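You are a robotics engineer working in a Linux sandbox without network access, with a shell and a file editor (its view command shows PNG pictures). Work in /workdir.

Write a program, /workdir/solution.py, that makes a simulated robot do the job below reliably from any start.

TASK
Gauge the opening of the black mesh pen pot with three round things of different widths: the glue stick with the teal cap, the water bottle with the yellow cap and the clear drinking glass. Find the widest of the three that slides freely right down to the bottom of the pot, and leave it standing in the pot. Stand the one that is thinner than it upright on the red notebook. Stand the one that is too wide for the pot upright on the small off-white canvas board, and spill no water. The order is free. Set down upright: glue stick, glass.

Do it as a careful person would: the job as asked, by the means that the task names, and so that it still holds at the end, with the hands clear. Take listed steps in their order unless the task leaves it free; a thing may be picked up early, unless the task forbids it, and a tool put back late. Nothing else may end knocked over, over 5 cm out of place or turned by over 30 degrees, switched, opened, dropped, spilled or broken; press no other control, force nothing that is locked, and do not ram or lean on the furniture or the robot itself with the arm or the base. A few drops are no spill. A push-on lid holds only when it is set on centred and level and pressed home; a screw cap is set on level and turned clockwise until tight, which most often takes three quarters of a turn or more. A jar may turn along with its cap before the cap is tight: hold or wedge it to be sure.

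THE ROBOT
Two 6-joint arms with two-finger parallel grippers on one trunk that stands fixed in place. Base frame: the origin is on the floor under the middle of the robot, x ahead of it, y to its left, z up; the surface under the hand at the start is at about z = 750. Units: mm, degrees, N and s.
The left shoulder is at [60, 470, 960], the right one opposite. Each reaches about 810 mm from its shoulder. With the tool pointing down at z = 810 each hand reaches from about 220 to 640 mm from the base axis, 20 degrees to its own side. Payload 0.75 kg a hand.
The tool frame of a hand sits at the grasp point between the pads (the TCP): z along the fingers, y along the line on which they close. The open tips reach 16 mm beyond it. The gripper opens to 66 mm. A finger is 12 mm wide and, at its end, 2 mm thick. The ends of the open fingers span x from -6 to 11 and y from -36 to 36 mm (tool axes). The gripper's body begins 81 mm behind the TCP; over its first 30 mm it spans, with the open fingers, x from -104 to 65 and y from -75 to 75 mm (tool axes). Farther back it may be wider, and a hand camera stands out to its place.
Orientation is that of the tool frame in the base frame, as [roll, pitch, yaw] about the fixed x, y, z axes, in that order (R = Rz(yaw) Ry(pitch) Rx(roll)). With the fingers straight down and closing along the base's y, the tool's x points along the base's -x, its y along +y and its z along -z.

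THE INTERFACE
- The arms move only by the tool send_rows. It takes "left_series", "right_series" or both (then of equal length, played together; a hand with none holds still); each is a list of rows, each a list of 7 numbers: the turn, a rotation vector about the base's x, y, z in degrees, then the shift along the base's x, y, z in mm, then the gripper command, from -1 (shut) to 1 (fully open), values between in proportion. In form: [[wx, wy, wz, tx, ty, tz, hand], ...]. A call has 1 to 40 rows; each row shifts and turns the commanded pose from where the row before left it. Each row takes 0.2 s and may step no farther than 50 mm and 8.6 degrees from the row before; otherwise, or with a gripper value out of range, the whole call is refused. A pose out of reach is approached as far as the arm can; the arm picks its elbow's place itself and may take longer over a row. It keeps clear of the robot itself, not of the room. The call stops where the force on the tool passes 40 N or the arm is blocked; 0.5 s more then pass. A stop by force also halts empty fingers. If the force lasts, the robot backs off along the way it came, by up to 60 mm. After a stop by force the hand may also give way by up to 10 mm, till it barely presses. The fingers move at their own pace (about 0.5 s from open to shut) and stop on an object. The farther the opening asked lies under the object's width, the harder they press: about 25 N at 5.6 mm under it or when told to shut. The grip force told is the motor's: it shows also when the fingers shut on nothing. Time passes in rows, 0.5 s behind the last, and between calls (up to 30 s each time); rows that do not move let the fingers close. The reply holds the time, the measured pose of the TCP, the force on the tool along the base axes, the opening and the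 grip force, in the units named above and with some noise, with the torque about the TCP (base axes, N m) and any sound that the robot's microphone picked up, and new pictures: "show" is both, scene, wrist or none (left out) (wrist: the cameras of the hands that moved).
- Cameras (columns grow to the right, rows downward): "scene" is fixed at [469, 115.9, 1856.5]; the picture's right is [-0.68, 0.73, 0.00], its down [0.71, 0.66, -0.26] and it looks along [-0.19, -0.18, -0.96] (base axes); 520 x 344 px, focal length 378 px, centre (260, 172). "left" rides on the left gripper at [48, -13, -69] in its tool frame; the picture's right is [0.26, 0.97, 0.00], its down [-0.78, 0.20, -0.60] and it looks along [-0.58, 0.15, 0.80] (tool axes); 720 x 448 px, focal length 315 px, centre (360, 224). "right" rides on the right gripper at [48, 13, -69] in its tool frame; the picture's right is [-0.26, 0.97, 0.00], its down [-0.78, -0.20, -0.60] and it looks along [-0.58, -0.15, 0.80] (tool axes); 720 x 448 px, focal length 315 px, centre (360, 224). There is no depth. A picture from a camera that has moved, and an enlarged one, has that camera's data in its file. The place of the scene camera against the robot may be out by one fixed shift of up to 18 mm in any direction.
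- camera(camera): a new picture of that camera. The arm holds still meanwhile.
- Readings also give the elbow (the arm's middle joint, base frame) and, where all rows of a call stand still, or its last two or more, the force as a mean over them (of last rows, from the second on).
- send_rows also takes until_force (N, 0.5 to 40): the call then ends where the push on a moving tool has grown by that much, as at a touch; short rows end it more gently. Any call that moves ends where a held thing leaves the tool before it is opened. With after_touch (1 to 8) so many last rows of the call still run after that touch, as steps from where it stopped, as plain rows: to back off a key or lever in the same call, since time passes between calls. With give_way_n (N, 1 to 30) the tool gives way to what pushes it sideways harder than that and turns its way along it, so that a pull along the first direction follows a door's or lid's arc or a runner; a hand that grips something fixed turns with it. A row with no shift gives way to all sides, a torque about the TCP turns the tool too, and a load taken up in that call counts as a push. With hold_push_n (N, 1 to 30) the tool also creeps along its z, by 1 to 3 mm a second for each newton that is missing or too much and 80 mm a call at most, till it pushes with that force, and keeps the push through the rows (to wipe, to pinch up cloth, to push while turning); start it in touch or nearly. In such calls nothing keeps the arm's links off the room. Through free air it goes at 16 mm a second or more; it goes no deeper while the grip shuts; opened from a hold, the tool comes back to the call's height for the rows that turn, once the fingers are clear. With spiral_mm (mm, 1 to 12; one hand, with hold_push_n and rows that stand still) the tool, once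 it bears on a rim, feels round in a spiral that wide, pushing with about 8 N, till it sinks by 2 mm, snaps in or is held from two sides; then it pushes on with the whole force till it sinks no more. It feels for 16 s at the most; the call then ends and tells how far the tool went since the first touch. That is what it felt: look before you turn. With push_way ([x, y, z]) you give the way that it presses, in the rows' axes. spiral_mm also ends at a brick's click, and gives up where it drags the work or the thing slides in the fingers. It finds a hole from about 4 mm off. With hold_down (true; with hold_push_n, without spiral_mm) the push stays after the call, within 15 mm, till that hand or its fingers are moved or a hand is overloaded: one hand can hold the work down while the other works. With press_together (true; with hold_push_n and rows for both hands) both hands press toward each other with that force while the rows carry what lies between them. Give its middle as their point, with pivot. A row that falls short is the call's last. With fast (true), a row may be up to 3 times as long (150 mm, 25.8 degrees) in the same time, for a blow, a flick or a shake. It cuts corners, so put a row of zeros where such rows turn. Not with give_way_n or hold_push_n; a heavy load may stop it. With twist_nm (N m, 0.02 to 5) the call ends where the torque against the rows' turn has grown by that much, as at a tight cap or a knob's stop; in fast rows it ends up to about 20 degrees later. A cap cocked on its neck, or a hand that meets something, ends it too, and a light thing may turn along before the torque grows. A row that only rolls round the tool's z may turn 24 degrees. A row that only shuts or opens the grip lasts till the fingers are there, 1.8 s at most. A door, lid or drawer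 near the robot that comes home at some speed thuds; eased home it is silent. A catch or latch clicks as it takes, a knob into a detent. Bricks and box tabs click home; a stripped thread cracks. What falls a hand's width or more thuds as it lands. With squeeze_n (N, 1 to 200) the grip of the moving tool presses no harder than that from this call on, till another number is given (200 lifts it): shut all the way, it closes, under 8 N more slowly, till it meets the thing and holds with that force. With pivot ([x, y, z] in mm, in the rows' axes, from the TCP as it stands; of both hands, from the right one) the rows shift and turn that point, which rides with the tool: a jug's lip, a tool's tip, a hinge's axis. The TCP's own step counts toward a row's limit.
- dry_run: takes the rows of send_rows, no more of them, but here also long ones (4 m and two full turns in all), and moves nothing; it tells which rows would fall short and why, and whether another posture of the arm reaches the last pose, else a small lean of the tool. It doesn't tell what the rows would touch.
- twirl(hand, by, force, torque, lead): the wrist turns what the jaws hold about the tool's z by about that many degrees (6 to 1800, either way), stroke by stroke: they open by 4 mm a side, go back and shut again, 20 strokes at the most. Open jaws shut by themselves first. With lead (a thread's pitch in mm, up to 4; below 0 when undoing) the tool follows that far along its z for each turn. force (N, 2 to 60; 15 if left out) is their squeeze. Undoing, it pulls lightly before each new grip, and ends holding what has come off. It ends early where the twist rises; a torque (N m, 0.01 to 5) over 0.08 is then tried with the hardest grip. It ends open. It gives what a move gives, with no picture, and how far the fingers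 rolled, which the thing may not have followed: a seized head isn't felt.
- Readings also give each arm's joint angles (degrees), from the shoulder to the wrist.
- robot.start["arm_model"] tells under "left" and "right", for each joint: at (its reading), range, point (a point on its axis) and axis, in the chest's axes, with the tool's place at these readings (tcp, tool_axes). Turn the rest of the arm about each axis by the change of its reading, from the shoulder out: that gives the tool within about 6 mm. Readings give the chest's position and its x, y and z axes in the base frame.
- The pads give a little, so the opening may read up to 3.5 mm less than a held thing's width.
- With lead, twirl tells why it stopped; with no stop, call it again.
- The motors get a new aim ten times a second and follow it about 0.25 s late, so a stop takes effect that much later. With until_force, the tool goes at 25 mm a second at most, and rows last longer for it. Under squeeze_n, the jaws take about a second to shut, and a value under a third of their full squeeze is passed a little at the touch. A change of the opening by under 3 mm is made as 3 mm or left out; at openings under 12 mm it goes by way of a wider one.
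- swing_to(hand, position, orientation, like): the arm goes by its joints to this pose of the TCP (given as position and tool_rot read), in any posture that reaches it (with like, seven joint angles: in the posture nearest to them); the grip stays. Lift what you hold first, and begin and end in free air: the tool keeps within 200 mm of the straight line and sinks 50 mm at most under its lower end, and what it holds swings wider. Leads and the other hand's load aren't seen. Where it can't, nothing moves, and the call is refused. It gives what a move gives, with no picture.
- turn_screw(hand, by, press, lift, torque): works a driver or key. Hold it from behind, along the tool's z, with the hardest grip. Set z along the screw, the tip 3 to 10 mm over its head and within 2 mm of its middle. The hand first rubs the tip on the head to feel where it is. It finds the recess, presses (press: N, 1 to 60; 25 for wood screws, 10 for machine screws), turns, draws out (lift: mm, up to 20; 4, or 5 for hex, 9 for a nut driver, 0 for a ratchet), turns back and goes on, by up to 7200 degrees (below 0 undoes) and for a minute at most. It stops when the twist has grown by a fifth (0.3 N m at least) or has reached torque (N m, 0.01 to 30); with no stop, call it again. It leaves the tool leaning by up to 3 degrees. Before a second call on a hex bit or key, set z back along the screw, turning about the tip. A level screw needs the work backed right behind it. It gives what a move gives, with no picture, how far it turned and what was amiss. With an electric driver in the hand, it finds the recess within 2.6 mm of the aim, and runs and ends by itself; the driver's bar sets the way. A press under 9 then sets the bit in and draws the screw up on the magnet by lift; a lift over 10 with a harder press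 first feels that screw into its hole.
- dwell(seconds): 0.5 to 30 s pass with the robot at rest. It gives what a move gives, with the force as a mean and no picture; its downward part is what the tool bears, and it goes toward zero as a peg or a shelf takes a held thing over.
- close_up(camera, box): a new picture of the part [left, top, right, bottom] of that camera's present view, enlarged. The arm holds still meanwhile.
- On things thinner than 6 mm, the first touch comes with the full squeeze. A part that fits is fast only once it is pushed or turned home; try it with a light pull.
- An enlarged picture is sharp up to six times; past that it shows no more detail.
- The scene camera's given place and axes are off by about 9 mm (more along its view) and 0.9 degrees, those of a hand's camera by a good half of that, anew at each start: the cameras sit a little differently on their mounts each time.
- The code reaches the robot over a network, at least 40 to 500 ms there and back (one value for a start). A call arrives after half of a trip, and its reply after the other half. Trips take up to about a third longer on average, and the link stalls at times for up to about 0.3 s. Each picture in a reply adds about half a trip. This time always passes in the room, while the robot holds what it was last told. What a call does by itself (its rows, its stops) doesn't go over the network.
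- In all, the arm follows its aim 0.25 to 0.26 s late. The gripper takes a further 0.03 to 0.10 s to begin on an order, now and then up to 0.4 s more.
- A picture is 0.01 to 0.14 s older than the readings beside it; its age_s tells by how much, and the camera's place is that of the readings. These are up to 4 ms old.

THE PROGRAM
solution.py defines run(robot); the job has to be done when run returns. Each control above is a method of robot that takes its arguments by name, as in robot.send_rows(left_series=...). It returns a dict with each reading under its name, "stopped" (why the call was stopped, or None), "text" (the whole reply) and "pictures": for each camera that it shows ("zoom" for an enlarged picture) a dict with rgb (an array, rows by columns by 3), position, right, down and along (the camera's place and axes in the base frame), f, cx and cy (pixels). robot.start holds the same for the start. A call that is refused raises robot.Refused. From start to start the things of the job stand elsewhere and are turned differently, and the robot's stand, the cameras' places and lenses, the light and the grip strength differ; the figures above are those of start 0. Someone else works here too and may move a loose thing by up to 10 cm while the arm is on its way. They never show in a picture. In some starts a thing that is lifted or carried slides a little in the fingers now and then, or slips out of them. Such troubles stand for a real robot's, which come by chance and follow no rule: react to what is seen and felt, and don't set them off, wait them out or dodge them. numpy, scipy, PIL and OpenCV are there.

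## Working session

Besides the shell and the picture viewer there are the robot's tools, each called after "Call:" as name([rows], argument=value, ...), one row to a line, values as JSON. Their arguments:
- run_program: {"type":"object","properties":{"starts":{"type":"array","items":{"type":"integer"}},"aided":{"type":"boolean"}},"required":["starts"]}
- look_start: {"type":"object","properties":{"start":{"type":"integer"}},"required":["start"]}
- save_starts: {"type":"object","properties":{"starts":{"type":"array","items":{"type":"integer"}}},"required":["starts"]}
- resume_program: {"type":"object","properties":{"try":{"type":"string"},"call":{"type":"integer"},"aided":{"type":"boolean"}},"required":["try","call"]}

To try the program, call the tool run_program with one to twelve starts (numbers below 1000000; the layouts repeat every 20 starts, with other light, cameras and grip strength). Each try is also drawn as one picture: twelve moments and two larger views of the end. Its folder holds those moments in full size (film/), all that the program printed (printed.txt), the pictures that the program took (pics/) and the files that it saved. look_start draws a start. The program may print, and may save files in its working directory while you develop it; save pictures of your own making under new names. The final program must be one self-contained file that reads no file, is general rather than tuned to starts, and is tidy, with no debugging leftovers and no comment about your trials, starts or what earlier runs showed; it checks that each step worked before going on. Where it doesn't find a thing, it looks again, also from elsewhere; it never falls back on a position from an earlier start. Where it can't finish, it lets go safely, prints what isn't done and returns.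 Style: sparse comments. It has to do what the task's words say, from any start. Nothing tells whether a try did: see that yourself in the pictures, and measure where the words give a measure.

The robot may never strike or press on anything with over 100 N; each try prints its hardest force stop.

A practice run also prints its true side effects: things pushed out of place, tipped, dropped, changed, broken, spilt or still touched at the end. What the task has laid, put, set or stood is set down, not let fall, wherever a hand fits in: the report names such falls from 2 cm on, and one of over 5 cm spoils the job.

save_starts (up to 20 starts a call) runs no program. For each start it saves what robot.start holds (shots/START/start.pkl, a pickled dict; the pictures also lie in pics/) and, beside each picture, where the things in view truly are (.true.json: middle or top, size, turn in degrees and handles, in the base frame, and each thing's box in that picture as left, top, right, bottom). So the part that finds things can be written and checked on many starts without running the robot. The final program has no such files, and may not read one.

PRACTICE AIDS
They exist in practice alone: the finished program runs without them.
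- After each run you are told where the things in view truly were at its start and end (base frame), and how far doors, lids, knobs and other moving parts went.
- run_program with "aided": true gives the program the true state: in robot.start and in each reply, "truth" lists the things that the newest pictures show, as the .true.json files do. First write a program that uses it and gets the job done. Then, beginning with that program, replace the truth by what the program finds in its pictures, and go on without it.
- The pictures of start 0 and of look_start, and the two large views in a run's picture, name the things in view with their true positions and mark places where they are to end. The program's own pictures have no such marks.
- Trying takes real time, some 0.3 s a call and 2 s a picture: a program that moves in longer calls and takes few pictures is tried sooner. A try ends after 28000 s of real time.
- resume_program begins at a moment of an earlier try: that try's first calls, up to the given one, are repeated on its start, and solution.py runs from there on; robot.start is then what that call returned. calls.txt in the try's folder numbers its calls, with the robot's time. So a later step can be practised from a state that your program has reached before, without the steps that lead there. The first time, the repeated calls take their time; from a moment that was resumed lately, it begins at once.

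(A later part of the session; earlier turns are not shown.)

View /workdir/v/a.png

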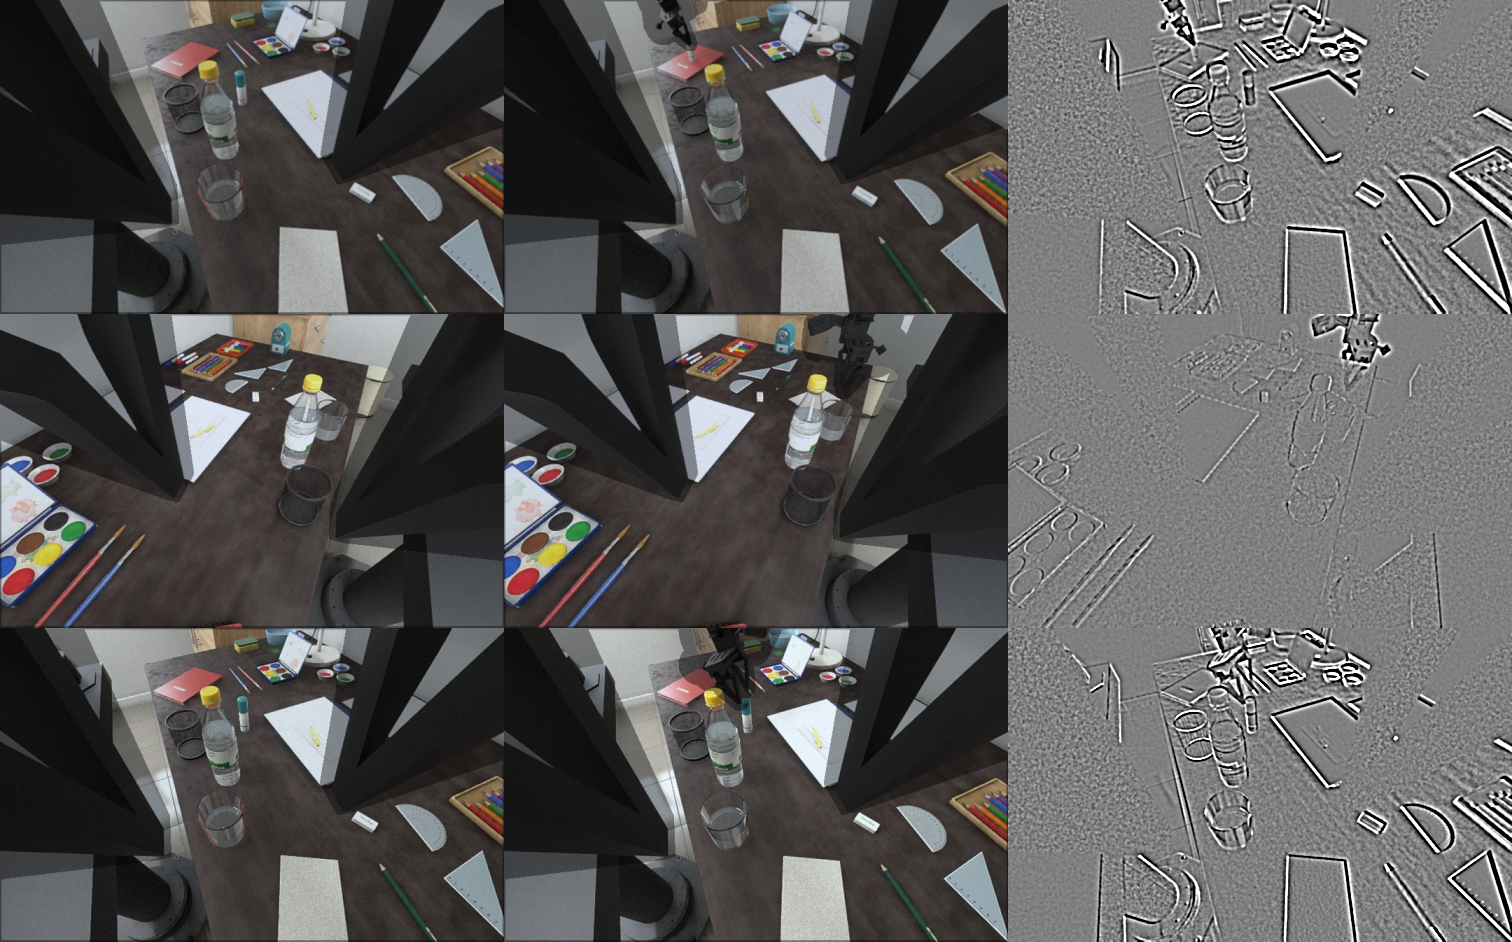

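```bash
cd /workdir; wc src/*.py dev/*.py; cat src/a_head.py src/b_arm.py src/c_map.py
```

```text
   100    324   2556 src/a_head.py
   147   1009   7359 src/b_arm.py
   201   1254   9661 src/c_map.py
   223   1519  11781 src/d_find.py
   221   1399  11352 src/e_cell.py
   337   2018  16655 src/f_job.py
    22     54   1853 dev/e1.py
    11     30    801 dev/e2.py
    28     76   1685 dev/e3.py
    36    105   2119 dev/e3b.py
    14     58    931 dev/e4.py
    55    153   4382 dev/e5.py
    23     52   1508 dev/e6.py
    29     97   1837 dev/fitm.py
    31     69   1584 dev/kin.py
    75    289   4047 dev/log.py
    43    141   2062 dev/off.py
    82    220   5217 dev/sfm.py
    54    225   3351 dev/sim.py
     7     28    569 dev/t1.py
    14     51    843 dev/t10.py
    12     41    791 dev/t11.py
    32    122   2421 dev/t12.py
    29    100   2245 dev/t13.py
    10     52    737 dev/t14.py
     7     26    486 dev/t15.py
    36    164   2360 dev/t16.py
     9     30    577 dev/t17.py
     7     16    495 dev/t18.py
    12     43    607 dev/t19.py
    13     28    557 dev/t2.py
     7     20    420 dev/t20.py
    23    100   1588 dev/t21.py
    17     53   1438 dev/t22.py
    23     65   1513 dev/t3.py
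    21     84   1370 dev/t4.py
    12     48    808 dev/t5.py
    17     70   1005 dev/t6.py
    14     43    729 dev/t7.py
    14     33    851 dev/t8.py
    14     48    860 dev/t9.py
     4      8    121 dev/v1.py
    11     31    453 dev/v2.py
     4     16    236 dev/v3.py
  2101  10412 114821 total
"""Gauge the pen pot: bottle into the pot, glue stick onto the notebook, glass onto the canvas board.

The hand cameras first map the desk, which also calibrates both arms. Units: mm, degrees, N.
"""
from collections import namedtuple
from contextlib import suppress
from functools import cached_property
from itertools import combinations, product

import cv2
import numpy as np
from scipy import ndimage, optimize
from scipy.sparse import csgraph
from scipy.spatial import distance
from scipy.spatial.transform import Rotation

DESK = 750.0
UP = np.array([0.0, 0.0, 1.0])
JAWS = 66.0
WALL = 3.0
AREA = np.array([[215, -600], [690, 600]])
SIDES = {"left": 1, "right": -1}


class Trouble(Exception):
    """A step did not work."""


def rot(vector):
    return cv2.Rodrigues(np.radians(np.asarray(vector, float)))[0]


def rotvec(matrix):
    return Rotation.from_matrix(matrix).as_rotvec(degrees=True)


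def norm(v):
    return np.linalg.norm(v, axis=-1)


def unit(v):
    return v / np.maximum(norm(v), 1e-9)[..., None]


def within(point, area):
    return np.all((point[:2] > area[0]) & (point[:2] < area[1]))


def around(point, reach):
    return np.array([point[:2] - reach, point[:2] + reach])


def at(xy, z):
    return np.array([xy[0], xy[1], z], float)


def heading(azimuth):
    return np.array([np.cos(np.radians(azimuth)), np.sin(np.radians(azimuth))])


def bearing(v):
    return np.degrees(np.arctan2(v[1], v[0]))


def turn_between(a, b, axis):
    a, b = a - axis * (a @ axis), b - axis * (b @ axis)
    return np.degrees(np.arctan2(np.cross(a, b) @ axis, a @ b))


def tool(azimuth, tilt=0.0):
    """Fingers down, then raised by tilt toward the azimuth; the jaws close across it."""
    return rot([0, 0, azimuth]) @ rot([0, -tilt, 0]) @ np.diag([-1.0, 1.0, -1.0])


def between(a, b, share):
    return a[0] + share * (b[0] - a[0]), rot(share * rotvec(b[1] @ a[1].T)) @ a[1]


def span(a, b):
    """Distance between two poses, with a degree of turn counted as 5 mm."""
    return max(norm(a[0] - b[0]), 5 * norm(rotvec(a[1] @ b[1].T)))


def skew(v):
    return np.cross(np.eye(3), v[..., None, :])


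def blur(image, sigma):
    return cv2.GaussianBlur(image, (0, 0), sigma)


def lattice(across, low, high):
    return np.array(list(product(range(-across, across + 1), range(-across, across + 1), range(low, high + 1))), float)


def grid(low, high, pitch, z):
    x, y = np.meshgrid(np.arange(low[0], high[0], pitch), np.arange(low[1], high[1], pitch), indexing="ij")
    return np.dstack([x, y, np.full(x.shape, float(z))])


class Arm:
    """Kinematics of one arm, with the errors between its readings and its true pose."""

    JOINTS = [0, 1, 3, 4, 5, 6]
    # Joint offsets, sag of shoulder, elbow and wrist, base shift, camera turn, camera shift.
    SPREAD = np.array([0.8, 0.4, 0.4, 2.5, 2, 2.5] + [0.2, 0.2, 0.4] + [0.4] * 3 + [0.5] * 3 + [7.0] * 3)
    SLACK = np.array([0.1, 1.0, 0.5, 0.15, 0.15, 0.15])
    FINGER = np.array([[2, 2, 10, 6], [2, 4, -4, 10], [3, 8, -22, 15], [3, 14, -45, 21], [3, 17, -68, 26]])
    BODY = np.array([[x, y, -98, 20] for x in (-86, -53, -20, 14, 47) for y in (-57, -28, 0, 28, 57)]
                    + [[0, y, -135, 45] for y in (-30, 30)] + [[0, 0, -170, 45]])

    def __init__(self, side, start):
        model = start["arm_model"][side]
        chest, origin = np.array(start["chest axes"]).T, np.array(start["chest position"])
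        self.side, self.sign = side, SIDES[side]
        self.range = np.array(model["range"])[self.JOINTS]
        self.points = np.array(model["point"])[self.JOINTS] @ chest.T + origin
        self.axes = unit(np.array(model["axis"])[self.JOINTS] @ chest.T)
        self.tcp = chest @ model["tcp"] + origin
        self.frame = Rotation.from_matrix(chest @ np.array(model["tool_axes"]).T).as_matrix()
        self.tcp, self.frame, self.points, self.axes = self.chain(-np.array(model["at"])[self.JOINTS])
        self.shoulder = self.points[1]
        self.error = np.zeros(len(self.SPREAD))
        self.grip, self.load, self.slack = 1.0, None, np.zeros(6)
        self.read(start)
        p, R = self.chain(self.q)[:2]
        picture = start["pictures"][side]
        self.mount = R.T @ (picture["position"] - p), R.T @ camera_axes(picture)
        self.tint = np.ones(3)
        self.tint = View(picture, self, []).finger_tint()

    def read(self, reply):
        self.opening, self.force = reply[self.side + "_opening"], reply[self.side + "_force"]
        q = np.array(reply[self.side + "_joint angles"])[self.JOINTS]
        p, _, points, axes = self.chain(q)
        J = np.radians(np.cross(axes, p - points)).T
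        self.q = q + J.T @ np.linalg.solve(J @ J.T + 9 * np.eye(3), reply[self.side + "_position"] - p)

    def chain(self, q):
        R, t, points, axes = np.eye(3), np.zeros(3), [], []
        for point, axis, angle in zip(self.points, self.axes, q):
            points.append(R @ point + t)
            axes.append(R @ axis)
            R = R @ rot(axis * angle)
            t = points[-1] - R @ point
        return R @ self.tcp + t, R @ self.frame, np.array(points), np.array(axes)

    def offsets(self, q, error):
        p, _, points, axes = self.chain(q)
        lever = -np.cross(axes, (p + points[4]) / 2 - points)[:, 2]
        offsets = error[:6].copy()
        offsets[[1, 2, 4]] += error[6:9] * lever[[1, 2, 4]] / [400, 300, 100]
        return offsets

    def pose(self, q=None, error=None):
        q = self.q if q is None else q
        error = self.error if error is None else error
        p, R = self.chain(q + self.offsets(q, error))[:2]
        return p + error[9:12], R

    def lens(self, error=None):
        error = self.error if error is None else error
        return self.mount[0] + error[15:18], rot(error[12:15]) @ self.mount[1]

    def camera(self, q=None, error=None):
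        p, R = self.pose(q, error)
        place, axes = self.lens(error)
        return p + R @ place, R @ axes

    def solve(self, p, R, bend=1, spare=10):
        """Joint readings for a true pose, with the wrist bent down (1) or up (-1); None if too near a limit."""
        shoulder, elbow, wrist = self.points[[1, 2, 4]]
        a = self.axes
        goal = p - self.error[9:12] + R @ self.frame.T @ (wrist - self.tcp) - shoulder
        upper, fore = elbow - shoulder, wrist - elbow
        cosine = (goal @ goal - upper @ upper - fore @ fore) / (2 * norm(upper) * norm(fore))
        if abs(cosine) > 0.985 - 0.005 * spare:
            return None
        q = np.zeros(6)
        q[0] = turn_between(np.cross(a[1], UP), goal, a[0])
        q[2] = np.degrees(np.arccos(cosine)) - turn_between(upper, fore, a[2])
        q[1] = turn_between(upper + rot(a[2] * q[2]) @ fore, rot(-a[0] * q[0]) @ goal, a[1])
        rest = (rot(a[0] * q[0]) @ rot(a[1] * q[1]) @ rot(a[2] * q[2])).T @ R @ self.frame.T
        hinge = bend * unit(np.cross(a[3], rest @ a[5] * np.sign(a[3] @ a[5])))
        q[3] = turn_between(a[4], hinge, a[3])
        q[4] = turn_between(a[5], rest @ a[5], hinge)
        q[5] = turn_between(a[4], (rot(a[3] * q[3]) @ rot(a[4] * q[4])).T @ rest @ a[4], a[5])
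        q -= self.offsets(q, self.error)
        inside = np.all((q > self.range[:, 0] + 1 + spare) & (q < self.range[:, 1] - 1 - spare))
        return q if inside and bend * q[4] > 10 + spare else None

    def line(self, a, b):
        """Joint readings along the straight way between two poses; None if the arm cannot follow it."""
        shares = np.linspace(0, 1, int(span(a, b) / 25) + 2)
        path = [self.solve(*between(a, b, share), self.bend, 0) for share in shares]
        if any(q is None for q in path) or abs(np.diff(path, axis=0)).max() > 25:
            return None
        return path

    def rows(self, path, step):
        """Rows along a path of joint readings; they ease in and out and take up the joints' slack."""
        poses = [self.chain(q)[:2] for q in path]
        marks = np.cumsum([0] + [span(a, b) + 1e-6 for a, b in zip(poses, poses[1:])])
        share = np.linspace(0, 1, int(1.6 * marks[-1] / step) + 3)
        joints = np.array([np.interp(marks[-1] * (1 - np.cos(np.pi * share)) / 2, marks, column)
                           for column in np.transpose(path)]).T
        aims = [joints[0] + self.slack]
        for i, q in enumerate(joints):
            ahead = joints[min(i + 5, len(joints) - 1)] - joints[max(i - 1, 0)]
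            wanted = np.where(abs(ahead) > 0.15, np.sign(ahead) * self.SLACK, self.slack)
            rate = 0.5 if i else 2.5
            self.slack = self.slack + np.clip(wanted - self.slack, -rate, rate)
            aims.append(q + self.slack)
        poses = [self.chain(q)[:2] for q in aims]
        return [[float(x) for x in (*rotvec(B @ A.T), *(b - a), self.grip)]
                for (a, A), (b, B) in zip(poses, poses[1:])] + self.still(1)

    def still(self, count):
        return [[0.0] * 6 + [float(self.grip)]] * count

    @property
    def bend(self):
        return 1 if self.q[4] > 0 else -1

    @property
    def has_hold(self):
        low, high = self.load.thing.held
        return low < self.opening < high

    @property
    def hanging(self):
        """The foot of what the hand holds."""
        p, R = self.pose()
        return p + R @ self.load.foot

    def holding(self, foot, R):
        return foot - R @ self.load.foot, R

    def balls(self, q, opening=None):
        """Middles and radii of balls that cover the hand and the arm."""
        p, R, points, _ = self.chain(q + self.offsets(q, self.error))
        fingers = [self.FINGER * [1, side, 1, 1] + [0, side * (opening or self.opening) / 2, 0, 0] for side in (1, -1)]
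        hand = np.vstack([*fingers, self.BODY, [48, -13 * self.sign, -72, 30]])
        links = [np.c_[np.linspace(points[i], points[j], 6), np.full(6, 50)] for i, j in ((1, 2), (2, 4))]
        return np.vstack([np.c_[hand[:, :3] @ R.T + p, hand[:, 3]], *links])


def camera_axes(picture):
    return Rotation.from_matrix(np.c_[picture["right"], picture["down"], picture["along"]]).as_matrix()


class View:
    """A hand camera's picture and the best known pose of that camera."""

    FINGER = np.array([[x, y, z] for z, xs, ys in ((18, (-7, 8), (-1, 4)), (-55, (-26, 33), (-1, 34)))
                       for x in xs for y in ys], float)

    def __init__(self, picture, arm, balls):
        self.rgb, self.f = np.clip(picture["rgb"] / arm.tint + 0.5, 0, 255).astype(np.uint8), picture["f"]
        self.centre = np.array([picture["cx"], picture["cy"]]) - 0.5
        self.arm, self.q, self.opening, self.balls = arm, arm.q.copy(), arm.opening, balls
        self.P, self.R = arm.camera()

    def project(self, X):
        local = (X - self.P) @ self.R
        return self.f * local[..., :2] / np.maximum(local[..., 2:], 1.0) + self.centre

    def cast(self, uv, z):
        ray = np.concatenate([(uv - self.centre) / self.f, np.ones(uv.shape[:-1] + (1,))], -1) @ self.R.T
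        return self.P + ray * ((z - self.P[2]) / np.minimum(ray[..., 2:], -0.05))

    def sample(self, image, X):
        uv = self.project(X).astype(np.float32)
        flat = uv.reshape(-1, uv.shape[-2], 2)
        return cv2.remap(image, flat, None, cv2.INTER_LINEAR).reshape(uv.shape[:-1] + image.shape[2:])

    @cached_property
    def clear(self):
        """1 where neither the hand's own fingers nor the other arm hide the room."""
        place, axes = self.arm.lens()
        mask = np.ones(self.rgb.shape[:2], np.uint8)
        for side in (1, -1):
            local = ((self.FINGER + [0, self.opening / 2, 0]) * [1, side, 1] - place) @ axes
            uv = self.f * local[:, :2] / np.maximum(local[:, 2:], 3.0) + self.centre
            cv2.fillConvexPoly(mask, cv2.convexHull(uv.astype(np.int32)), 0)
        for ball in self.balls:
            toward = self.P - ball[:3]
            if -toward @ self.R[:, 2] > ball[3] + 20:
                mask[self.silhouette(circle(ball[:3], ball[3] + 12, unit(toward)))] = 0
        return cv2.erode(mask, np.ones((5, 5)), borderValue=0).astype(np.float32)

    def finger_tint(self):
        """The colour cast, as the grey fingers show it."""
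        pixels = self.rgb[cv2.dilate(self.clear, np.ones((25, 25))) == 0].astype(float)
        colour = pixels[pixels.sum(1) <= np.percentile(pixels.sum(1), 70)].mean(0) + 1
        return np.clip(colour / colour.mean(), 0.8, 1.25)

    def silhouette(self, points):
        hull = cv2.convexHull(np.clip(self.project(points), -5000, 5000).astype(np.int32))
        return cv2.fillConvexPoly(np.zeros(self.rgb.shape[:2], np.uint8), hull, 1) > 0

    @cached_property
    def shade(self):
        grey = cv2.cvtColor(self.rgb, cv2.COLOR_RGB2GRAY).astype(np.float32)
        return np.log(blur(grey, 0.6) + 12)

    @cached_property
    def detail(self):
        return blur(self.shade, 0.8) - blur(self.shade, 3)

    @cached_property
    def features(self):
        """Pixels, descriptors and sizes of the desk's features, found in a view from straight above."""
        pitch = np.clip((self.P[2] - DESK) / 300, 0.9, 1.3)
        X = grid((150, -750), (900, 750), pitch, DESK)
        near = (norm(X - self.P) < 3 * (self.P[2] - DESK)) & ((X - self.P) @ self.R[:, 2] > 50)
        inside = self.sample(np.ones_like(self.shade), X) * near
        plan = self.sample(self.shade, X) * near
        detail = (plan - inside * blur(plan, 14) / np.maximum(blur(inside, 14), 1e-3))
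        image = (128 + 110 * np.tanh(4 * detail)).astype(np.uint8)
        sift = cv2.SIFT_create(4000, contrastThreshold=0.015)
        keys = sift.detect(image, cv2.erode((inside > 0.99).astype(np.uint8), np.ones((9, 9))))
        keys = list({k.pt: cv2.KeyPoint(*k.pt, k.size, 0, k.response, k.octave) for k in keys}.values())
        if len(keys) < 12:
            return np.zeros((0, 2)), np.zeros((0, 128), np.float32), np.zeros(0)
        keys, words = sift.compute(image, keys)
        spots = X[0, 0] + pitch * np.array([(k.pt[1] - 0.25, k.pt[0] - 0.25, 0) for k in keys])
        sizes = pitch * np.array([k.size for k in keys])
        return self.project(spots), np.sqrt(words / np.maximum(words.sum(1, keepdims=True), 1)), sizes


def match(a, b):
    """Pairs of features that show the same spot of the desk in two views."""
    (ua, wa, sa), (ub, wb, sb) = a.features, b.features
    if min(len(ua), len(ub)) < 12:
        return []
    xa, xb = a.cast(ua, DESK)[:, :2], b.cast(ub, DESK)[:, :2]
    likeness = wa @ wb.T * (distance.cdist(xa, xb) < 110)
    i, j = np.arange(len(ua)), likeness.argmax(1)
    best, mutual = likeness[i, j], likeness.argmax(0)[j] == i
    likeness[i, j] = 0
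    good = mutual & (best > 0.85) & (1 - best < 0.7 * (1 - likeness.max(1)))
    good &= (abs(np.log(sa / sb[j])) < 0.4) & (norm(ua - ub[j]) > 3)
    i, j = i[good], j[good]
    if len(i) < 15:
        return []
    inliers = cv2.findHomography(xa[i], xb[j], cv2.RANSAC, 3.0)[1]
    if inliers is None or inliers.sum() < 15:
        return []
    return np.c_[i, j][inliers.ravel() > 0]


def reprojection(X, P, R, f, seen):
    """Pixel errors, with their derivatives by the camera's pose and by the points."""
    offset = X - P
    local = np.einsum("nji,nj->ni", R, offset)
    depth = np.maximum(local[:, 2:], 20.0)
    D = np.concatenate([np.eye(2) * np.ones((len(X), 1, 1)), -(local[:, :2] / depth)[..., None]], 2)
    by_point = D * (f / depth)[..., None] @ R.transpose(0, 2, 1)
    by_pose = np.concatenate([np.radians(by_point @ skew(offset)), -by_point], 2)
    return f * local[:, :2] / depth - seen, by_pose, by_point


def pose_gap(a, b):
    return np.r_[rotvec(a[1] @ b[1].T), a[0] - b[0]]


class DeskMap:
    """Feature points of the desk, adjusted together with the views and the arms' errors."""

    PLAY = np.array([0.2] * 3 + [0.8] * 3)

    def __init__(self, views, arms):
        self.views, self.arms = views, arms
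        tracks = self.tracks()
        if len(tracks) < 80:
            raise Trouble("the cameras see too little of the desk")
        self.owner = np.array([k for k, track in enumerate(tracks) for _ in track])
        self.seer = np.array([v for track in tracks for v, _ in track])
        self.uv = np.array([views[v].features[0][i] for track in tracks for v, i in track])
        self.X = np.array([np.mean([views[v].cast(views[v].features[0][i], DESK) for v, i in track], 0)
                           for track in tracks])
        for step in range(25):
            self.adjust(max(1.0, 30 * 0.7 ** step))

    def tracks(self):
        parent = {}

        def root(x):
            while parent.setdefault(x, x) != x:
                x = parent[x]
            return x

        for a, view in enumerate(self.views):
            for b in range(a):
                for i, j in match(view, self.views[b]):
                    parent[root((a, i))] = root((b, j))
        groups = {}
        for x in list(parent):
            groups.setdefault(root(x), []).append(x)
        return [g for g in groups.values() if len({v for v, _ in g}) == len(g) > 2]

    def adjust(self, scale):
        views, seer, owner = self.views, self.seer, self.owner
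        n, m, k = len(views), len(self.X), len(Arm.SPREAD)
        P, R, centre = (np.array([getattr(v, name) for v in views])[seer] for name in ("P", "R", "centre"))
        f = np.array([[v.f] for v in views])[seer]
        miss, by_pose, by_point = reprojection(self.X[owner], P, R, f, self.uv - centre)
        weight = (4 / (1 + (norm(miss) / scale) ** 2))[:, None, None]
        pose_t, point_t = weight * by_pose.transpose(0, 2, 1), weight * by_point.transpose(0, 2, 1)
        B, b = np.tile(np.eye(3) * 1e-4, (m, 1, 1)), np.zeros((m, 3))
        np.add.at(B, owner, point_t @ by_point)
        np.add.at(b, owner, -(point_t @ miss[..., None])[..., 0])
        height = self.X[:, 2] - DESK
        flat = 0.25 / (1 + (height / max(1.5, scale)) ** 2) ** 2
        B[:, 2, 2] += flat
        b[:, 2] -= flat * height
        W = np.zeros((n, m, 6, 3))
        W[seer, owner] = pose_t @ by_point
        inverse = np.linalg.inv(B)
        Y, W = (x.transpose(0, 2, 1, 3).reshape(6 * n, 3 * m) for x in (W @ inverse, W))
        H, g = np.zeros((6 * n + 2 * k,) * 2), np.zeros(6 * n + 2 * k)
        H[:6 * n, :6 * n], g[:6 * n] = -Y @ W.T, -Y @ b.ravel()
        slots = {arm: slice(6 * n + k * i, 6 * n + k * (i + 1)) for i, arm in enumerate(self.arms)}
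        for i, view in enumerate(views):
            own, mine, arm = slice(6 * i, 6 * i + 6), seer == i, view.arm
            H[own, own] += (pose_t[mine] @ by_pose[mine]).sum(0)
            g[own] -= (pose_t[mine] @ miss[mine][..., None]).sum(0)[:, 0]
            model = arm.camera(view.q)
            J = np.zeros((6, len(g)))
            J[:, own] = np.eye(6)
            J[:, slots[arm]] = -10 * np.array(
                [pose_gap(arm.camera(view.q, arm.error + 0.1 * e), model) for e in np.eye(k)]).T
            J, gap = J / self.PLAY[:, None], pose_gap((view.P, view.R), model) / self.PLAY
            trust = 1 / (1 + gap @ gap / 16)
            H += trust * J.T @ J
            g -= trust * J.T @ gap
        for arm, slot in slots.items():
            H[slot, slot] += np.diag(Arm.SPREAD ** -2)
            g[slot] -= arm.error / Arm.SPREAD ** 2
        step = np.linalg.solve(H, g)
        self.X += (inverse @ (b - (W.T @ step[:6 * n]).reshape(m, 3))[..., None])[..., 0]
        for view, change in zip(views, step[:6 * n].reshape(n, 6)):
            view.P, view.R = view.P + change[3:], rot(change[:3]) @ view.R
        for arm, slot in slots.items():
            arm.error = arm.error + step[slot]
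```

```bash
cd /workdir; cat src/d_find.py
```

```text
COLOURS = {  # hue and its tolerance, least saturation, least value
    "yellow": (24, 7, 110, 80), "teal": (91, 11, 70, 40), "red": (1, 8, 85, 90),
    "white": (0, 90, 0, 130)}
COMPASS = heading(np.arange(0, 360, 10)).T
SHIFTS = np.arange(-20, 20.1, 0.5)


def colour_mask(view, colour):
    hue, tolerance, saturation, value = COLOURS[colour]
    h, s, v = cv2.split(cv2.cvtColor(blur(view.rgb, 0.7), cv2.COLOR_RGB2HSV).astype(np.float32))
    vivid = s < 70 if colour == "white" else s > saturation
    return ((abs((h - hue + 90) % 180 - 90) <= tolerance) & vivid & (v > value)) * view.clear


def outlines(view, colour):
    """For each patch of a colour, how far it extends in each direction; NaN where it is cut off."""
    mask = cv2.morphologyEx(colour_mask(view, colour).astype(np.uint8), cv2.MORPH_CLOSE, np.ones((3, 3)))
    _, labels, stats, _ = cv2.connectedComponentsWithStats(mask)
    inside = cv2.erode(view.clear, np.ones((5, 5)), borderValue=0)
    found = []
    for label in 1 + np.flatnonzero(stats[1:, 4] > 40):
        pixels = cv2.convexHull(np.argwhere(labels == label)[:, ::-1].astype(np.int32))[:, 0]
        extent = pixels @ COMPASS.T
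        u, v = pixels[extent.argmax(0)].T
        found.append(np.where(inside[v, u] > 0, extent.max(0) + 0.3, np.nan))
    return [outline for outline in found if np.isfinite(outline).sum() > 14]


def circle(middle, radius, axis=UP):
    across = unit(np.cross(axis, np.eye(3)[abs(axis).argmin()]))
    return middle + radius * COMPASS @ [across, np.cross(axis, across)]


def outline_gap(view, outline, points):
    """How far, in mm, the outline of some points lies from one that was seen."""
    depth = max((points.mean(0) - view.P) @ view.R[:, 2], 1.0)
    gap = (view.project(points) @ COMPASS.T).max(0) - outline
    return gap[np.isfinite(outline)] * max(depth, 30) / view.f


class Thing:
    """Something on the desk; its foot is the middle of its underside."""

    def __init__(self, name, radius, height):
        self.name, self.radius, self.height = name, radius, height
        self.foot, self.axis = None, UP
        self.cylinders = [(radius, height)]

    @property
    def top(self):
        return self.foot + self.height * self.axis

    def distance(self, points):
        along = (points - self.foot) @ self.axis
        across = norm(points - self.foot - along[:, None] * self.axis)
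        beyond = np.array([np.c_[across - r, abs(along - h / 2) - h / 2] for r, h in self.cylinders])
        return (norm(np.maximum(beyond, 0)) + np.minimum(beyond.max(-1), 0)).min(0)

    def skin(self, foot, axis, margin=0):
        return np.vstack([circle(foot + s * axis, self.radius + margin, axis)[::3]
                          for s in np.linspace(0, self.height + margin, 5)])

    def flanks(self, view, foot, heights, leans):
        """Steps of shade outward across both flanks, by sideways shift, lean and height."""
        side = unit(np.cross(UP, view.P - foot))
        axes = foot + (SHIFTS[:, None, None] + np.outer(np.radians(leans), heights))[..., None] * side
        inner, outer = ([view.sample(view.shade, axes + sign * (self.radius + step) * side + heights[:, None] * UP)
                         for sign in (1, -1)] for step in (-1.2, 0.8))
        return np.subtract(outer, inner)

    def change(self, before, after, shown):
        """How much its part of the picture differs between two views from nearly one place, from 0 to about 1."""
        mask = shown & after.silhouette(self.skin(self.foot, self.axis, 30 if self.height < 20 else 5))
        middle = (self.foot + self.top) / 2
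        pixels, b = np.argwhere(mask) + (before.project(middle) - after.project(middle))[::-1], after.detail[mask]
        patches = [ndimage.map_coordinates(before.detail, (pixels + shift).T, order=1)
                   for shift in product((-0.7, 0, 0.7), repeat=2)]
        return min((a - b) @ (a - b) / (a @ a + b @ b + 0.0003 * len(a) + 0.1) for a in patches)

    def refind(self, view, guess, shifts, demand=1.0):
        """The foot, among some shifts of a guess, that fits a near view best; None if none fits."""
        score = self.evidence(view, guess, shifts)
        best = np.argmax(score * (1 - 0.0004 * norm(shifts) ** 2))
        self.debug = shifts[best], score[best]
        return guess + shifts[best] if score[best] > demand * self.sure else None


class Capped(Thing):
    """Found by its coloured cap."""

    sure = 0.115

    def __init__(self, name, radius, height, colour, cap_radius, cap_height):
        super().__init__(name, radius, height)
        self.colour, self.cap_radius, self.cap_height = colour, cap_radius, cap_height

    def cap(self, foot, axis=UP):
        return np.vstack([circle(foot + axis * (self.height - drop), self.cap_radius, axis)
                          for drop in (0, self.cap_height)])

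    def find(self, views):
        seen = [(view, outline) for view in views for outline in outlines(view, self.colour)]
        most, best = 0, None
        for (view, outline), level in product(seen, (DESK + 1, DESK + 13)):
            known = np.isfinite(outline)
            middle = np.linalg.lstsq(np.c_[COMPASS, np.ones(len(COMPASS))][known], outline[known])[0][:2]
            foot = at(view.cast(middle, level + self.height - self.cap_height / 2), level)
            gaps = np.array([np.mean(abs(outline_gap(*pair, self.cap(foot)))) for pair in seen])
            support = np.maximum(3 - gaps, 0).sum()
            if within(foot, AREA) and support > most and np.sum(gaps < 3) > 1:
                most, best = support, ([pair for pair, gap in zip(seen, gaps) if gap < 3], foot)
        if best is None:
            return None
        seen, guess = best
        return optimize.least_squares(lambda foot: np.concatenate(
            [outline_gap(*pair, self.cap(foot)) for pair in seen] + [(foot - guess)[2:]]), guess, loss="cauchy").x

    def evidence(self, view, guess, shifts):
        """The mean step in colour across the cap's edges."""
        red, green, blue = cv2.split(blur(view.rgb.astype(np.float32), 1))
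        tint = (np.minimum(green, blue) - red) / (green + 20) if self.colour == "teal" else (
            np.minimum(red, green) - blue) / (red + 20)
        toward, r, low = unit(at(view.P - guess, 0)), self.cap_radius - 0.3, self.height - self.cap_height
        edges = [((0, side * r, z), (0, side, 0)) for side in (1, -1) for z in np.linspace(low + 1, self.height - 3, 10)]
        for way in heading(np.arange(-55, 56, 10)).T:
            edges.append((at(r * way, low), -UP))
            above = view.P[2] > guess[2] + self.height
            edges.append((at(-r * way, self.height), at(-0.7 * way, 0.7)) if above else (at(r * way, self.height - 1), UP))
        points, outward = np.array(edges).transpose(1, 0, 2) @ [toward, np.cross(UP, toward), UP]
        X, tint = guess + points + shifts[:, None], np.clip(tint, 0, 0.6)
        return np.mean(view.sample(tint, X - outward) - view.sample(tint, X + outward), 1)


class Vessel(Thing):
    """Found by its rim. The glass looks paler than the desk; the pot does not, or has the bottle in it."""

    sure = 0.25

    def __init__(self, name, radius, height, pale):
        super().__init__(name, radius, height)
        self.pale = pale

    def score(self, views, X, radius):
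        """Evidence for a circular line round each point of a grid."""
        along = across = cover = 0
        for view in views:
            plan = blur(view.sample(view.shade, X), 1.3)
            shown = view.sample(view.clear, X) * (norm(X - view.P) < 2.2 * (view.P[2] - X[0, 0, 2]))
            xx, yy, xy = (cv2.Sobel(plan, cv2.CV_32F, *order) / 4 for order in ((0, 2), (2, 0), (1, 1)))
            gain = shown * np.tanh((xx + yy) / 0.005) / (np.hypot(xx - yy, 2 * xy) + 0.015)
            along, across, cover = along + (xx - yy) * gain, across + 2 * xy * gain, cover + shown
        spots = grid((-45, -45), (46, 46), 1, 0)
        ring, angle = np.exp(-(norm(spots) - radius) ** 2 / 1.3), 2 * np.arctan2(spots[..., 1], spots[..., 0])
        along, across, cover = (cv2.filter2D(image, -1, weight * ring / ring.sum(), borderType=0) for image, weight
                                in ((along, np.cos(angle)), (across, np.sin(angle)), (cover, 1)))
        return (along + across) / (cover + 0.5)

    def rim(self, views):
        """The rim's radius at the middle of the wall."""
        X = grid(*around(self.foot, 50), 1, self.top[2] - 1.5)
        return max(np.arange(30, 44, 0.5), key=lambda radius: self.score(views, X, radius)[48:53, 48:53].max())

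    def paleness(self, views, foot):
        body = np.vstack([circle(foot + 35 * UP, r) for r in (8, 16, 24)])
        desk = np.vstack([circle(foot, r) for r in (50, 70, 90)])
        steps = []
        for view in views:
            shown = view.sample(view.clear, desk) > 0.5
            if view.sample(view.clear, body).min() > 0.5 and shown.mean() > 0.3:
                steps.append(np.median(view.sample(view.shade, body))
                             - np.percentile(view.sample(view.shade, desk)[shown], 35))
        return np.median(steps) if steps else np.nan

    def find(self, views, taken=None):
        X = grid(AREA[0] - 48, AREA[1] + 48, 1, DESK + self.height - 1.5)
        score = self.score(views, X, self.radius - 1.5)
        peaks = np.argwhere((score == ndimage.maximum_filter(score, 61)) & (score > self.sure))
        for i, j in sorted(peaks, key=lambda peak: -score[tuple(peak)]):
            near = np.s_[max(i - 2, 0):i + 3, max(j - 2, 0):j + 3]
            weight = np.maximum(score[near] - 0.7 * score[i, j], 0)
            foot = at(np.tensordot(weight, X[near], 2) / weight.sum(), DESK)
            if taken is not None and norm((foot - taken)[:2]) < 30:
                if not self.pale and norm((foot - taken)[:2]) < 12:
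                    return foot
            elif within(foot, AREA) and (self.paleness(views, foot) > 0.15) == self.pale:
                return foot
        return None

    def evidence(self, view, guess, shifts):
        result = np.zeros(len(shifts))
        for rise in np.unique(shifts[:, 2]):
            X = grid(*around(guess, 70), 1, guess[2] + rise + self.height - 1.5)
            level = shifts[:, 2] == rise
            result[level] = self.score([view], X, self.radius - 1.5)[tuple(np.rint(shifts[level, :2] + 70).astype(int).T)]
        return result


class Flat(Thing):
    """A rectangle of one colour that lies on the desk."""

    def __init__(self, name, size, height, colour):
        super().__init__(name, min(size) / 2, height)
        self.size, self.colour, self.turn = np.array(size), colour, 0

    def distance(self, points):
        return (abs((points - self.foot) @ rot(self.turn * UP))[..., :2] - self.size / 2).max(-1)

    def find(self, views):
        X = grid(AREA[0] - 100, AREA[1] + 100, 4, DESK + self.height)
        votes = cover = 0
        for view in views:
            shown = view.sample(view.clear, X) * (norm(X - view.P) < 2.2 * (view.P[2] - DESK))
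            votes, cover = votes + shown * (2 * view.sample(colour_mask(view, self.colour), X) - 1), cover + shown
        votes, spots, best = votes / np.maximum(cover, 1), grid((-160,) * 2, (161,) * 2, 4, 0), 0
        for turn in range(0, 180, 5):
            beyond = (abs(spots @ rot([0, 0, turn]))[..., :2] - self.size / 2).max(-1)
            face, margin = beyond < 0, (beyond > 0) & (beyond < 16)
            score = cv2.filter2D(votes, -1, (face / face.sum() - margin / margin.sum()) / 2, borderType=0)
            if score.max() > best:
                best, self.turn, foot = score.max(), turn, at(X[np.unravel_index(score.argmax(), score.shape)], DESK)
        return foot if best > 0.5 and within(foot, AREA) else None
```

```bash
cd /workdir; cat src/e_cell.py
```

```text
class Cell:
    """The robot, what it knows of the desk, and its moves."""

    # Views of the left hand: TCP, azimuth and tilt. The right hand mirrors them. The last is where a hand rests.
    TOUR = [(320, 400, 1100, 0, -5), (430, 400, 1080, -80, -15), (430, 260, 1080, -110, 10), (370, 210, 1090, -55, 0),
            (320, 80, 1080, -40, -3), (290, 130, 1090, -5, 5), (400, 150, 1070, 55, -15), (300, 300, 1070, -20, 20),
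            (380, 330, 1090, -80, 5)]

    def __init__(self, robot, things):
        self.robot, self.things, self.map, self.posts = robot, things, None, {}
        self.arms = [Arm(side, robot.start) for side in SIDES]
        self.random = np.random.default_rng(0)

    def call(self, control, **arguments):
        reply = getattr(self.robot, control)(**arguments)
        if "left_position" in reply:
            for arm in self.arms:
                arm.read(reply)
        return reply

    def play(self, rows, **options):
        """False if the move ended early, as friction in a stretched arm or a settling grip may make it."""
        count = max(map(len, rows.values()))
        series = {arm.side + "_series": part + arm.still(count - len(part)) for arm, part in rows.items()}
        for first in range(0, count, 40):
            chunk = {name: part[first:first + 40] for name, part in series.items()}
            stopped = self.call("send_rows", **chunk, **options)["stopped"]
            if stopped and "force" not in stopped and "held thing" not in stopped:
                raise Trouble(stopped)
            if stopped:
                for arm in rows:
                    arm.slack = np.zeros(6)
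                return False
        return True

    def other(self, arm):
        return self.arms[arm is self.arms[0]]

    def clearance(self, arm, q, ignore=(), opening=None):
        """Least distance from the arm, and from what it holds, to anything else."""
        balls = arm.balls(q, opening)
        x, y, z, r = balls.T
        gaps = [z - r - DESK - 12, np.maximum(x - 205, z - 835) - r, np.maximum(690 - x, z - 880) - r,
                np.maximum.reduce([550 - x, abs(y) - 260, 1185 - z]) - r]
        if arm.load:
            p, R = arm.pose(q)
            skin = arm.load.thing.skin(p + R @ arm.load.foot, R @ arm.load.axis)
            balls, ignore = np.vstack([balls, np.c_[skin, np.zeros(len(skin))]]), (*ignore, arm.load.thing)
        gaps += [thing.distance(balls[:, :3]) - balls[:, 3] for thing in self.solids() if thing not in ignore]
        others = self.other(arm).balls(self.other(arm).q)
        gaps.append((distance.cdist(balls[:, :3], others[:, :3]) - others[:, 3]).min(1) - balls[:, 3] - 15)
        return min(gap.min() for gap in gaps)

    def route(self, arm, goal, upright=False):
        """Poses that lead to the goal clear of everything; upright ones keep their tilt and stay low if they can."""
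        if arm.solve(*goal, arm.bend, 0) is None:
            raise Trouble("a pose is out of reach")
        tries = ((40, 0, 0, 0), (40, 80, 80, 110), (25, 200, 80, 110), (10, 400, 80, 110))
        if upright:
            tries = ((20, 0, 0, 0), (20, 80, 40, 0), (10, 100, 40, 0), (10, 300, 70, 0), (10, 400, 60, 200))
        for margin, count, width, rise in tries:
            nodes = [arm.pose(), goal]
            for _ in range(count):
                p, R = between(*nodes[:2], np.clip(self.random.uniform(-0.4, 1.4), 0, 1))
                shift, turn = self.random.normal(size=(2, 3))
                nodes.append((p + at(shift * width, abs(shift[2]) * rise), rot(turn * (25 * UP if upright else 14)) @ R))
            way = self.connect(arm, nodes, margin)
            if way:
                return way
        raise Trouble("there is no free way")

    def connect(self, arm, nodes, margin):
        """The shortest free way from the first pose to the second by way of the others."""
        joints = [arm.q] + [arm.solve(*node, arm.bend, 10 if i else 0) for i, node in enumerate(nodes[1:])]
        ends = [(arm.chain(q)[0], self.clearance(arm, q) - 3) for q in joints[:2]]

        def free(q):
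            near = min(room + margin / 160 * norm(arm.chain(q)[0] - p) for p, room in ends)
            return self.clearance(arm, q) > min(margin, near)

        nodes = [node for node, q in zip(nodes, joints) if q is not None and free(q)]
        places = [np.r_[p, 80 * R.ravel()] for p, R in nodes]
        costs, checked = distance.cdist(places, places) + 40, set()
        for _ in range(200):
            before, way = csgraph.dijkstra(costs, indices=1, return_predecessors=True)[1], [0]
            while way[-1] > 1 or len(way) == 1:
                way.append(before[way[-1]])
            if way[-1] < 0:
                break
            for i, j in set(zip(way, way[1:])) - checked:
                path = arm.line(nodes[i], nodes[j])
                if path is None or not all(map(free, path)):
                    costs[i, j] = costs[j, i] = 0
                    break
                checked.add((i, j))
            else:
                return [nodes[i] for i in way[1:]]
        return None

    def glide(self, arm, goal, step=15):
        for _ in range(3):
            path = arm.line(arm.pose(), goal)
            if path is None:
                raise Trouble("a pose is out of reach")
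            finished = self.play({arm: arm.rows(path, step)})
            if arm.load and not arm.has_hold:
                raise Trouble(f"the {arm.load.thing.name} has slipped out")
            if finished:
                return
        raise Trouble("something is in the way")

    def settle(self, arm, goal, within=1.5):
        """Close the gap that sag and friction leave."""
        for _ in range(6):
            p, R = arm.pose()
            if max(norm((p - goal[0]) * [1, 1, 0.4]), 2 * norm(rotvec(R @ goal[1].T))) < within:
                break
            self.glide(arm, goal)

    def travel(self, arm, goal, within=8):
        for pose in self.route(arm, goal):
            self.glide(arm, pose, 30)
            self.settle(arm, pose, 15)
        self.settle(arm, goal, within)

    def flip(self, arm):
        """Bend the wrist the other way, high up at the arm's own side."""
        azimuth = -10 * arm.sign
        poses = {bend: (at(arm.shoulder[:2] + reach * heading(azimuth), 1080), tool(azimuth, tilt))
                 for bend, reach, tilt in ((1, 400, 20), (-1, 560, 95))}
        self.travel(arm, poses[arm.bend], 20)
        q = arm.solve(*poses[-arm.bend], -arm.bend)
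        p, R = arm.chain(q)[:2]
        self.call("swing_to", hand=arm.side, position=p.tolist(), like=np.insert(q, 2, 0).tolist(),
                  orientation=Rotation.from_matrix(R).as_euler("xyz", degrees=True).tolist())
        arm.slack = np.zeros(6)
        if abs(arm.q - q).max() > 15:
            raise Trouble("the wrist did not turn over")

    def jaws(self, arm, opening, squeeze=200):
        arm.grip = 2 * opening / JAWS - 1
        if not any(self.play({arm: arm.still(6)}, squeeze_n=squeeze) for _ in range(3)):
            raise Trouble("the fingers are held up")

    def look(self, arm):
        other = self.other(arm)
        return View(self.call("camera", camera=arm.side)["pictures"][arm.side], arm, other.balls(other.q))

    def vantage(self, arm, point, azimuth, ignore):
        """A free pose from which the hand's camera sees a point along some azimuth; None if there is none."""
        place, axes = arm.lens()
        ray = axes @ unit(np.array([0, -0.2, 1]))
        others = self.other(arm).balls(self.other(arm).q)
        for reach, elevation in product((280, 330, 390, 460), (35, 45, 27)):
            R = tool(azimuth, 90 - elevation - np.degrees(np.arctan2(-ray[0], ray[2])))
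            R = rot(UP * turn_between(R @ ray, at(heading(azimuth), 0), UP)) @ R
            pose = point - reach * R @ ray - R @ place, R
            q, sight = arm.solve(*pose), np.linspace(point, point - reach * R @ ray, 15)
            gaps = [thing.distance(sight) for thing in self.solids() if thing not in ignore]
            gaps.append(distance.cdist(sight, others[:, :3]) - others[:, 3])
            if q is not None and self.clearance(arm, q) > 30 and min(map(np.min, gaps)) > 35:
                return pose
        return None

    def watch(self, arm, point, ignore):
        """Two views of a point from well apart."""
        ahead = bearing(point - arm.shoulder)
        spots = {turn: self.vantage(arm, point, ahead + turn, ignore) for turn in range(-75, 76, 15)}
        turns = [turn for turn in spots if spots[turn]]
        if not turns:
            raise Trouble("there is no place to watch from")
        pair = min(product(turns, turns), key=lambda ab: abs(ab[0] - ab[1] - 65) + abs(sum(ab)) / 8)
        views = []
        for pose in sorted((spots[turn] for turn in pair), key=lambda pose: span(pose, arm.pose())):
            self.travel(arm, pose, 30)
            views.append(self.look(arm))
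        self.debug = pair, [norm(spots[t][0]-point) for t in pair]
        return views

    def solids(self):
        return [thing for thing in self.things if thing.foot is not None and not isinstance(thing, Flat)]

    def stop(self, arm, number):
        x, y, z, azimuth, tilt = self.TOUR[number]
        return at((x, y * arm.sign), z), tool(azimuth * arm.sign, tilt)

    def survey(self):
        views = []
        for numbers in zip(range(9), (0, 4, 5, 7, 1, 2, 3, 6, 8)):
            goals = {arm: arm.solve(*self.stop(arm, number), spare=0) for arm, number in zip(self.arms, numbers)}
            if not any(self.play({arm: arm.rows(np.linspace(arm.q, q, 12), 30) + arm.still(1)
                                  for arm, q in goals.items()}) for _ in range(3)):
                raise Trouble("something is in the way")
            views += [self.look(arm) for arm in self.arms]
        self.map = self.map or DeskMap(views, self.arms)
        self.posts = dict(zip(self.arms, views[-2:]))
        return views

    def survey_alone(self, arm, scatter=0):
        """One hand's tour, as far as the way is free; with scatter, it looks from other places."""
        views = []
        for number in range(len(self.TOUR)):
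            (p, R), (x, y, turn) = self.stop(arm, number), self.random.uniform(-scatter, scatter, 3)
            pose = p + (x, y, 0), rot(turn / 2 * UP) @ R
            q = arm.solve(*pose, spare=0)
            if q is not None and self.clearance(arm, q) > 35:
                with suppress(Trouble):
                    self.travel(arm, pose, 30)
                    views.append(self.look(arm))
        self.posts[arm] = self.look(arm)
        return views

    def disturbed(self, arm, handled):
        """The things that the resting other hand no longer sees as it did."""
        before, after = self.posts[self.other(arm)], self.look(self.other(arm))
        shown = cv2.erode(before.clear * after.clear, np.ones((7, 7))) > 0
        for foot in [handled.foot] + ([arm.hanging] if arm.load else []):
            shown &= ~after.silhouette(handled.skin(foot - 15 * UP, UP, 25))
        things = [thing for thing in self.things if thing is not handled and thing.foot is not None]
        self.debug = {thing.name[-4:]: (thing.change(before, after, shown), 0) for thing in things}
        return [thing for thing in things if thing.change(before, after, shown) > 0.2]
```

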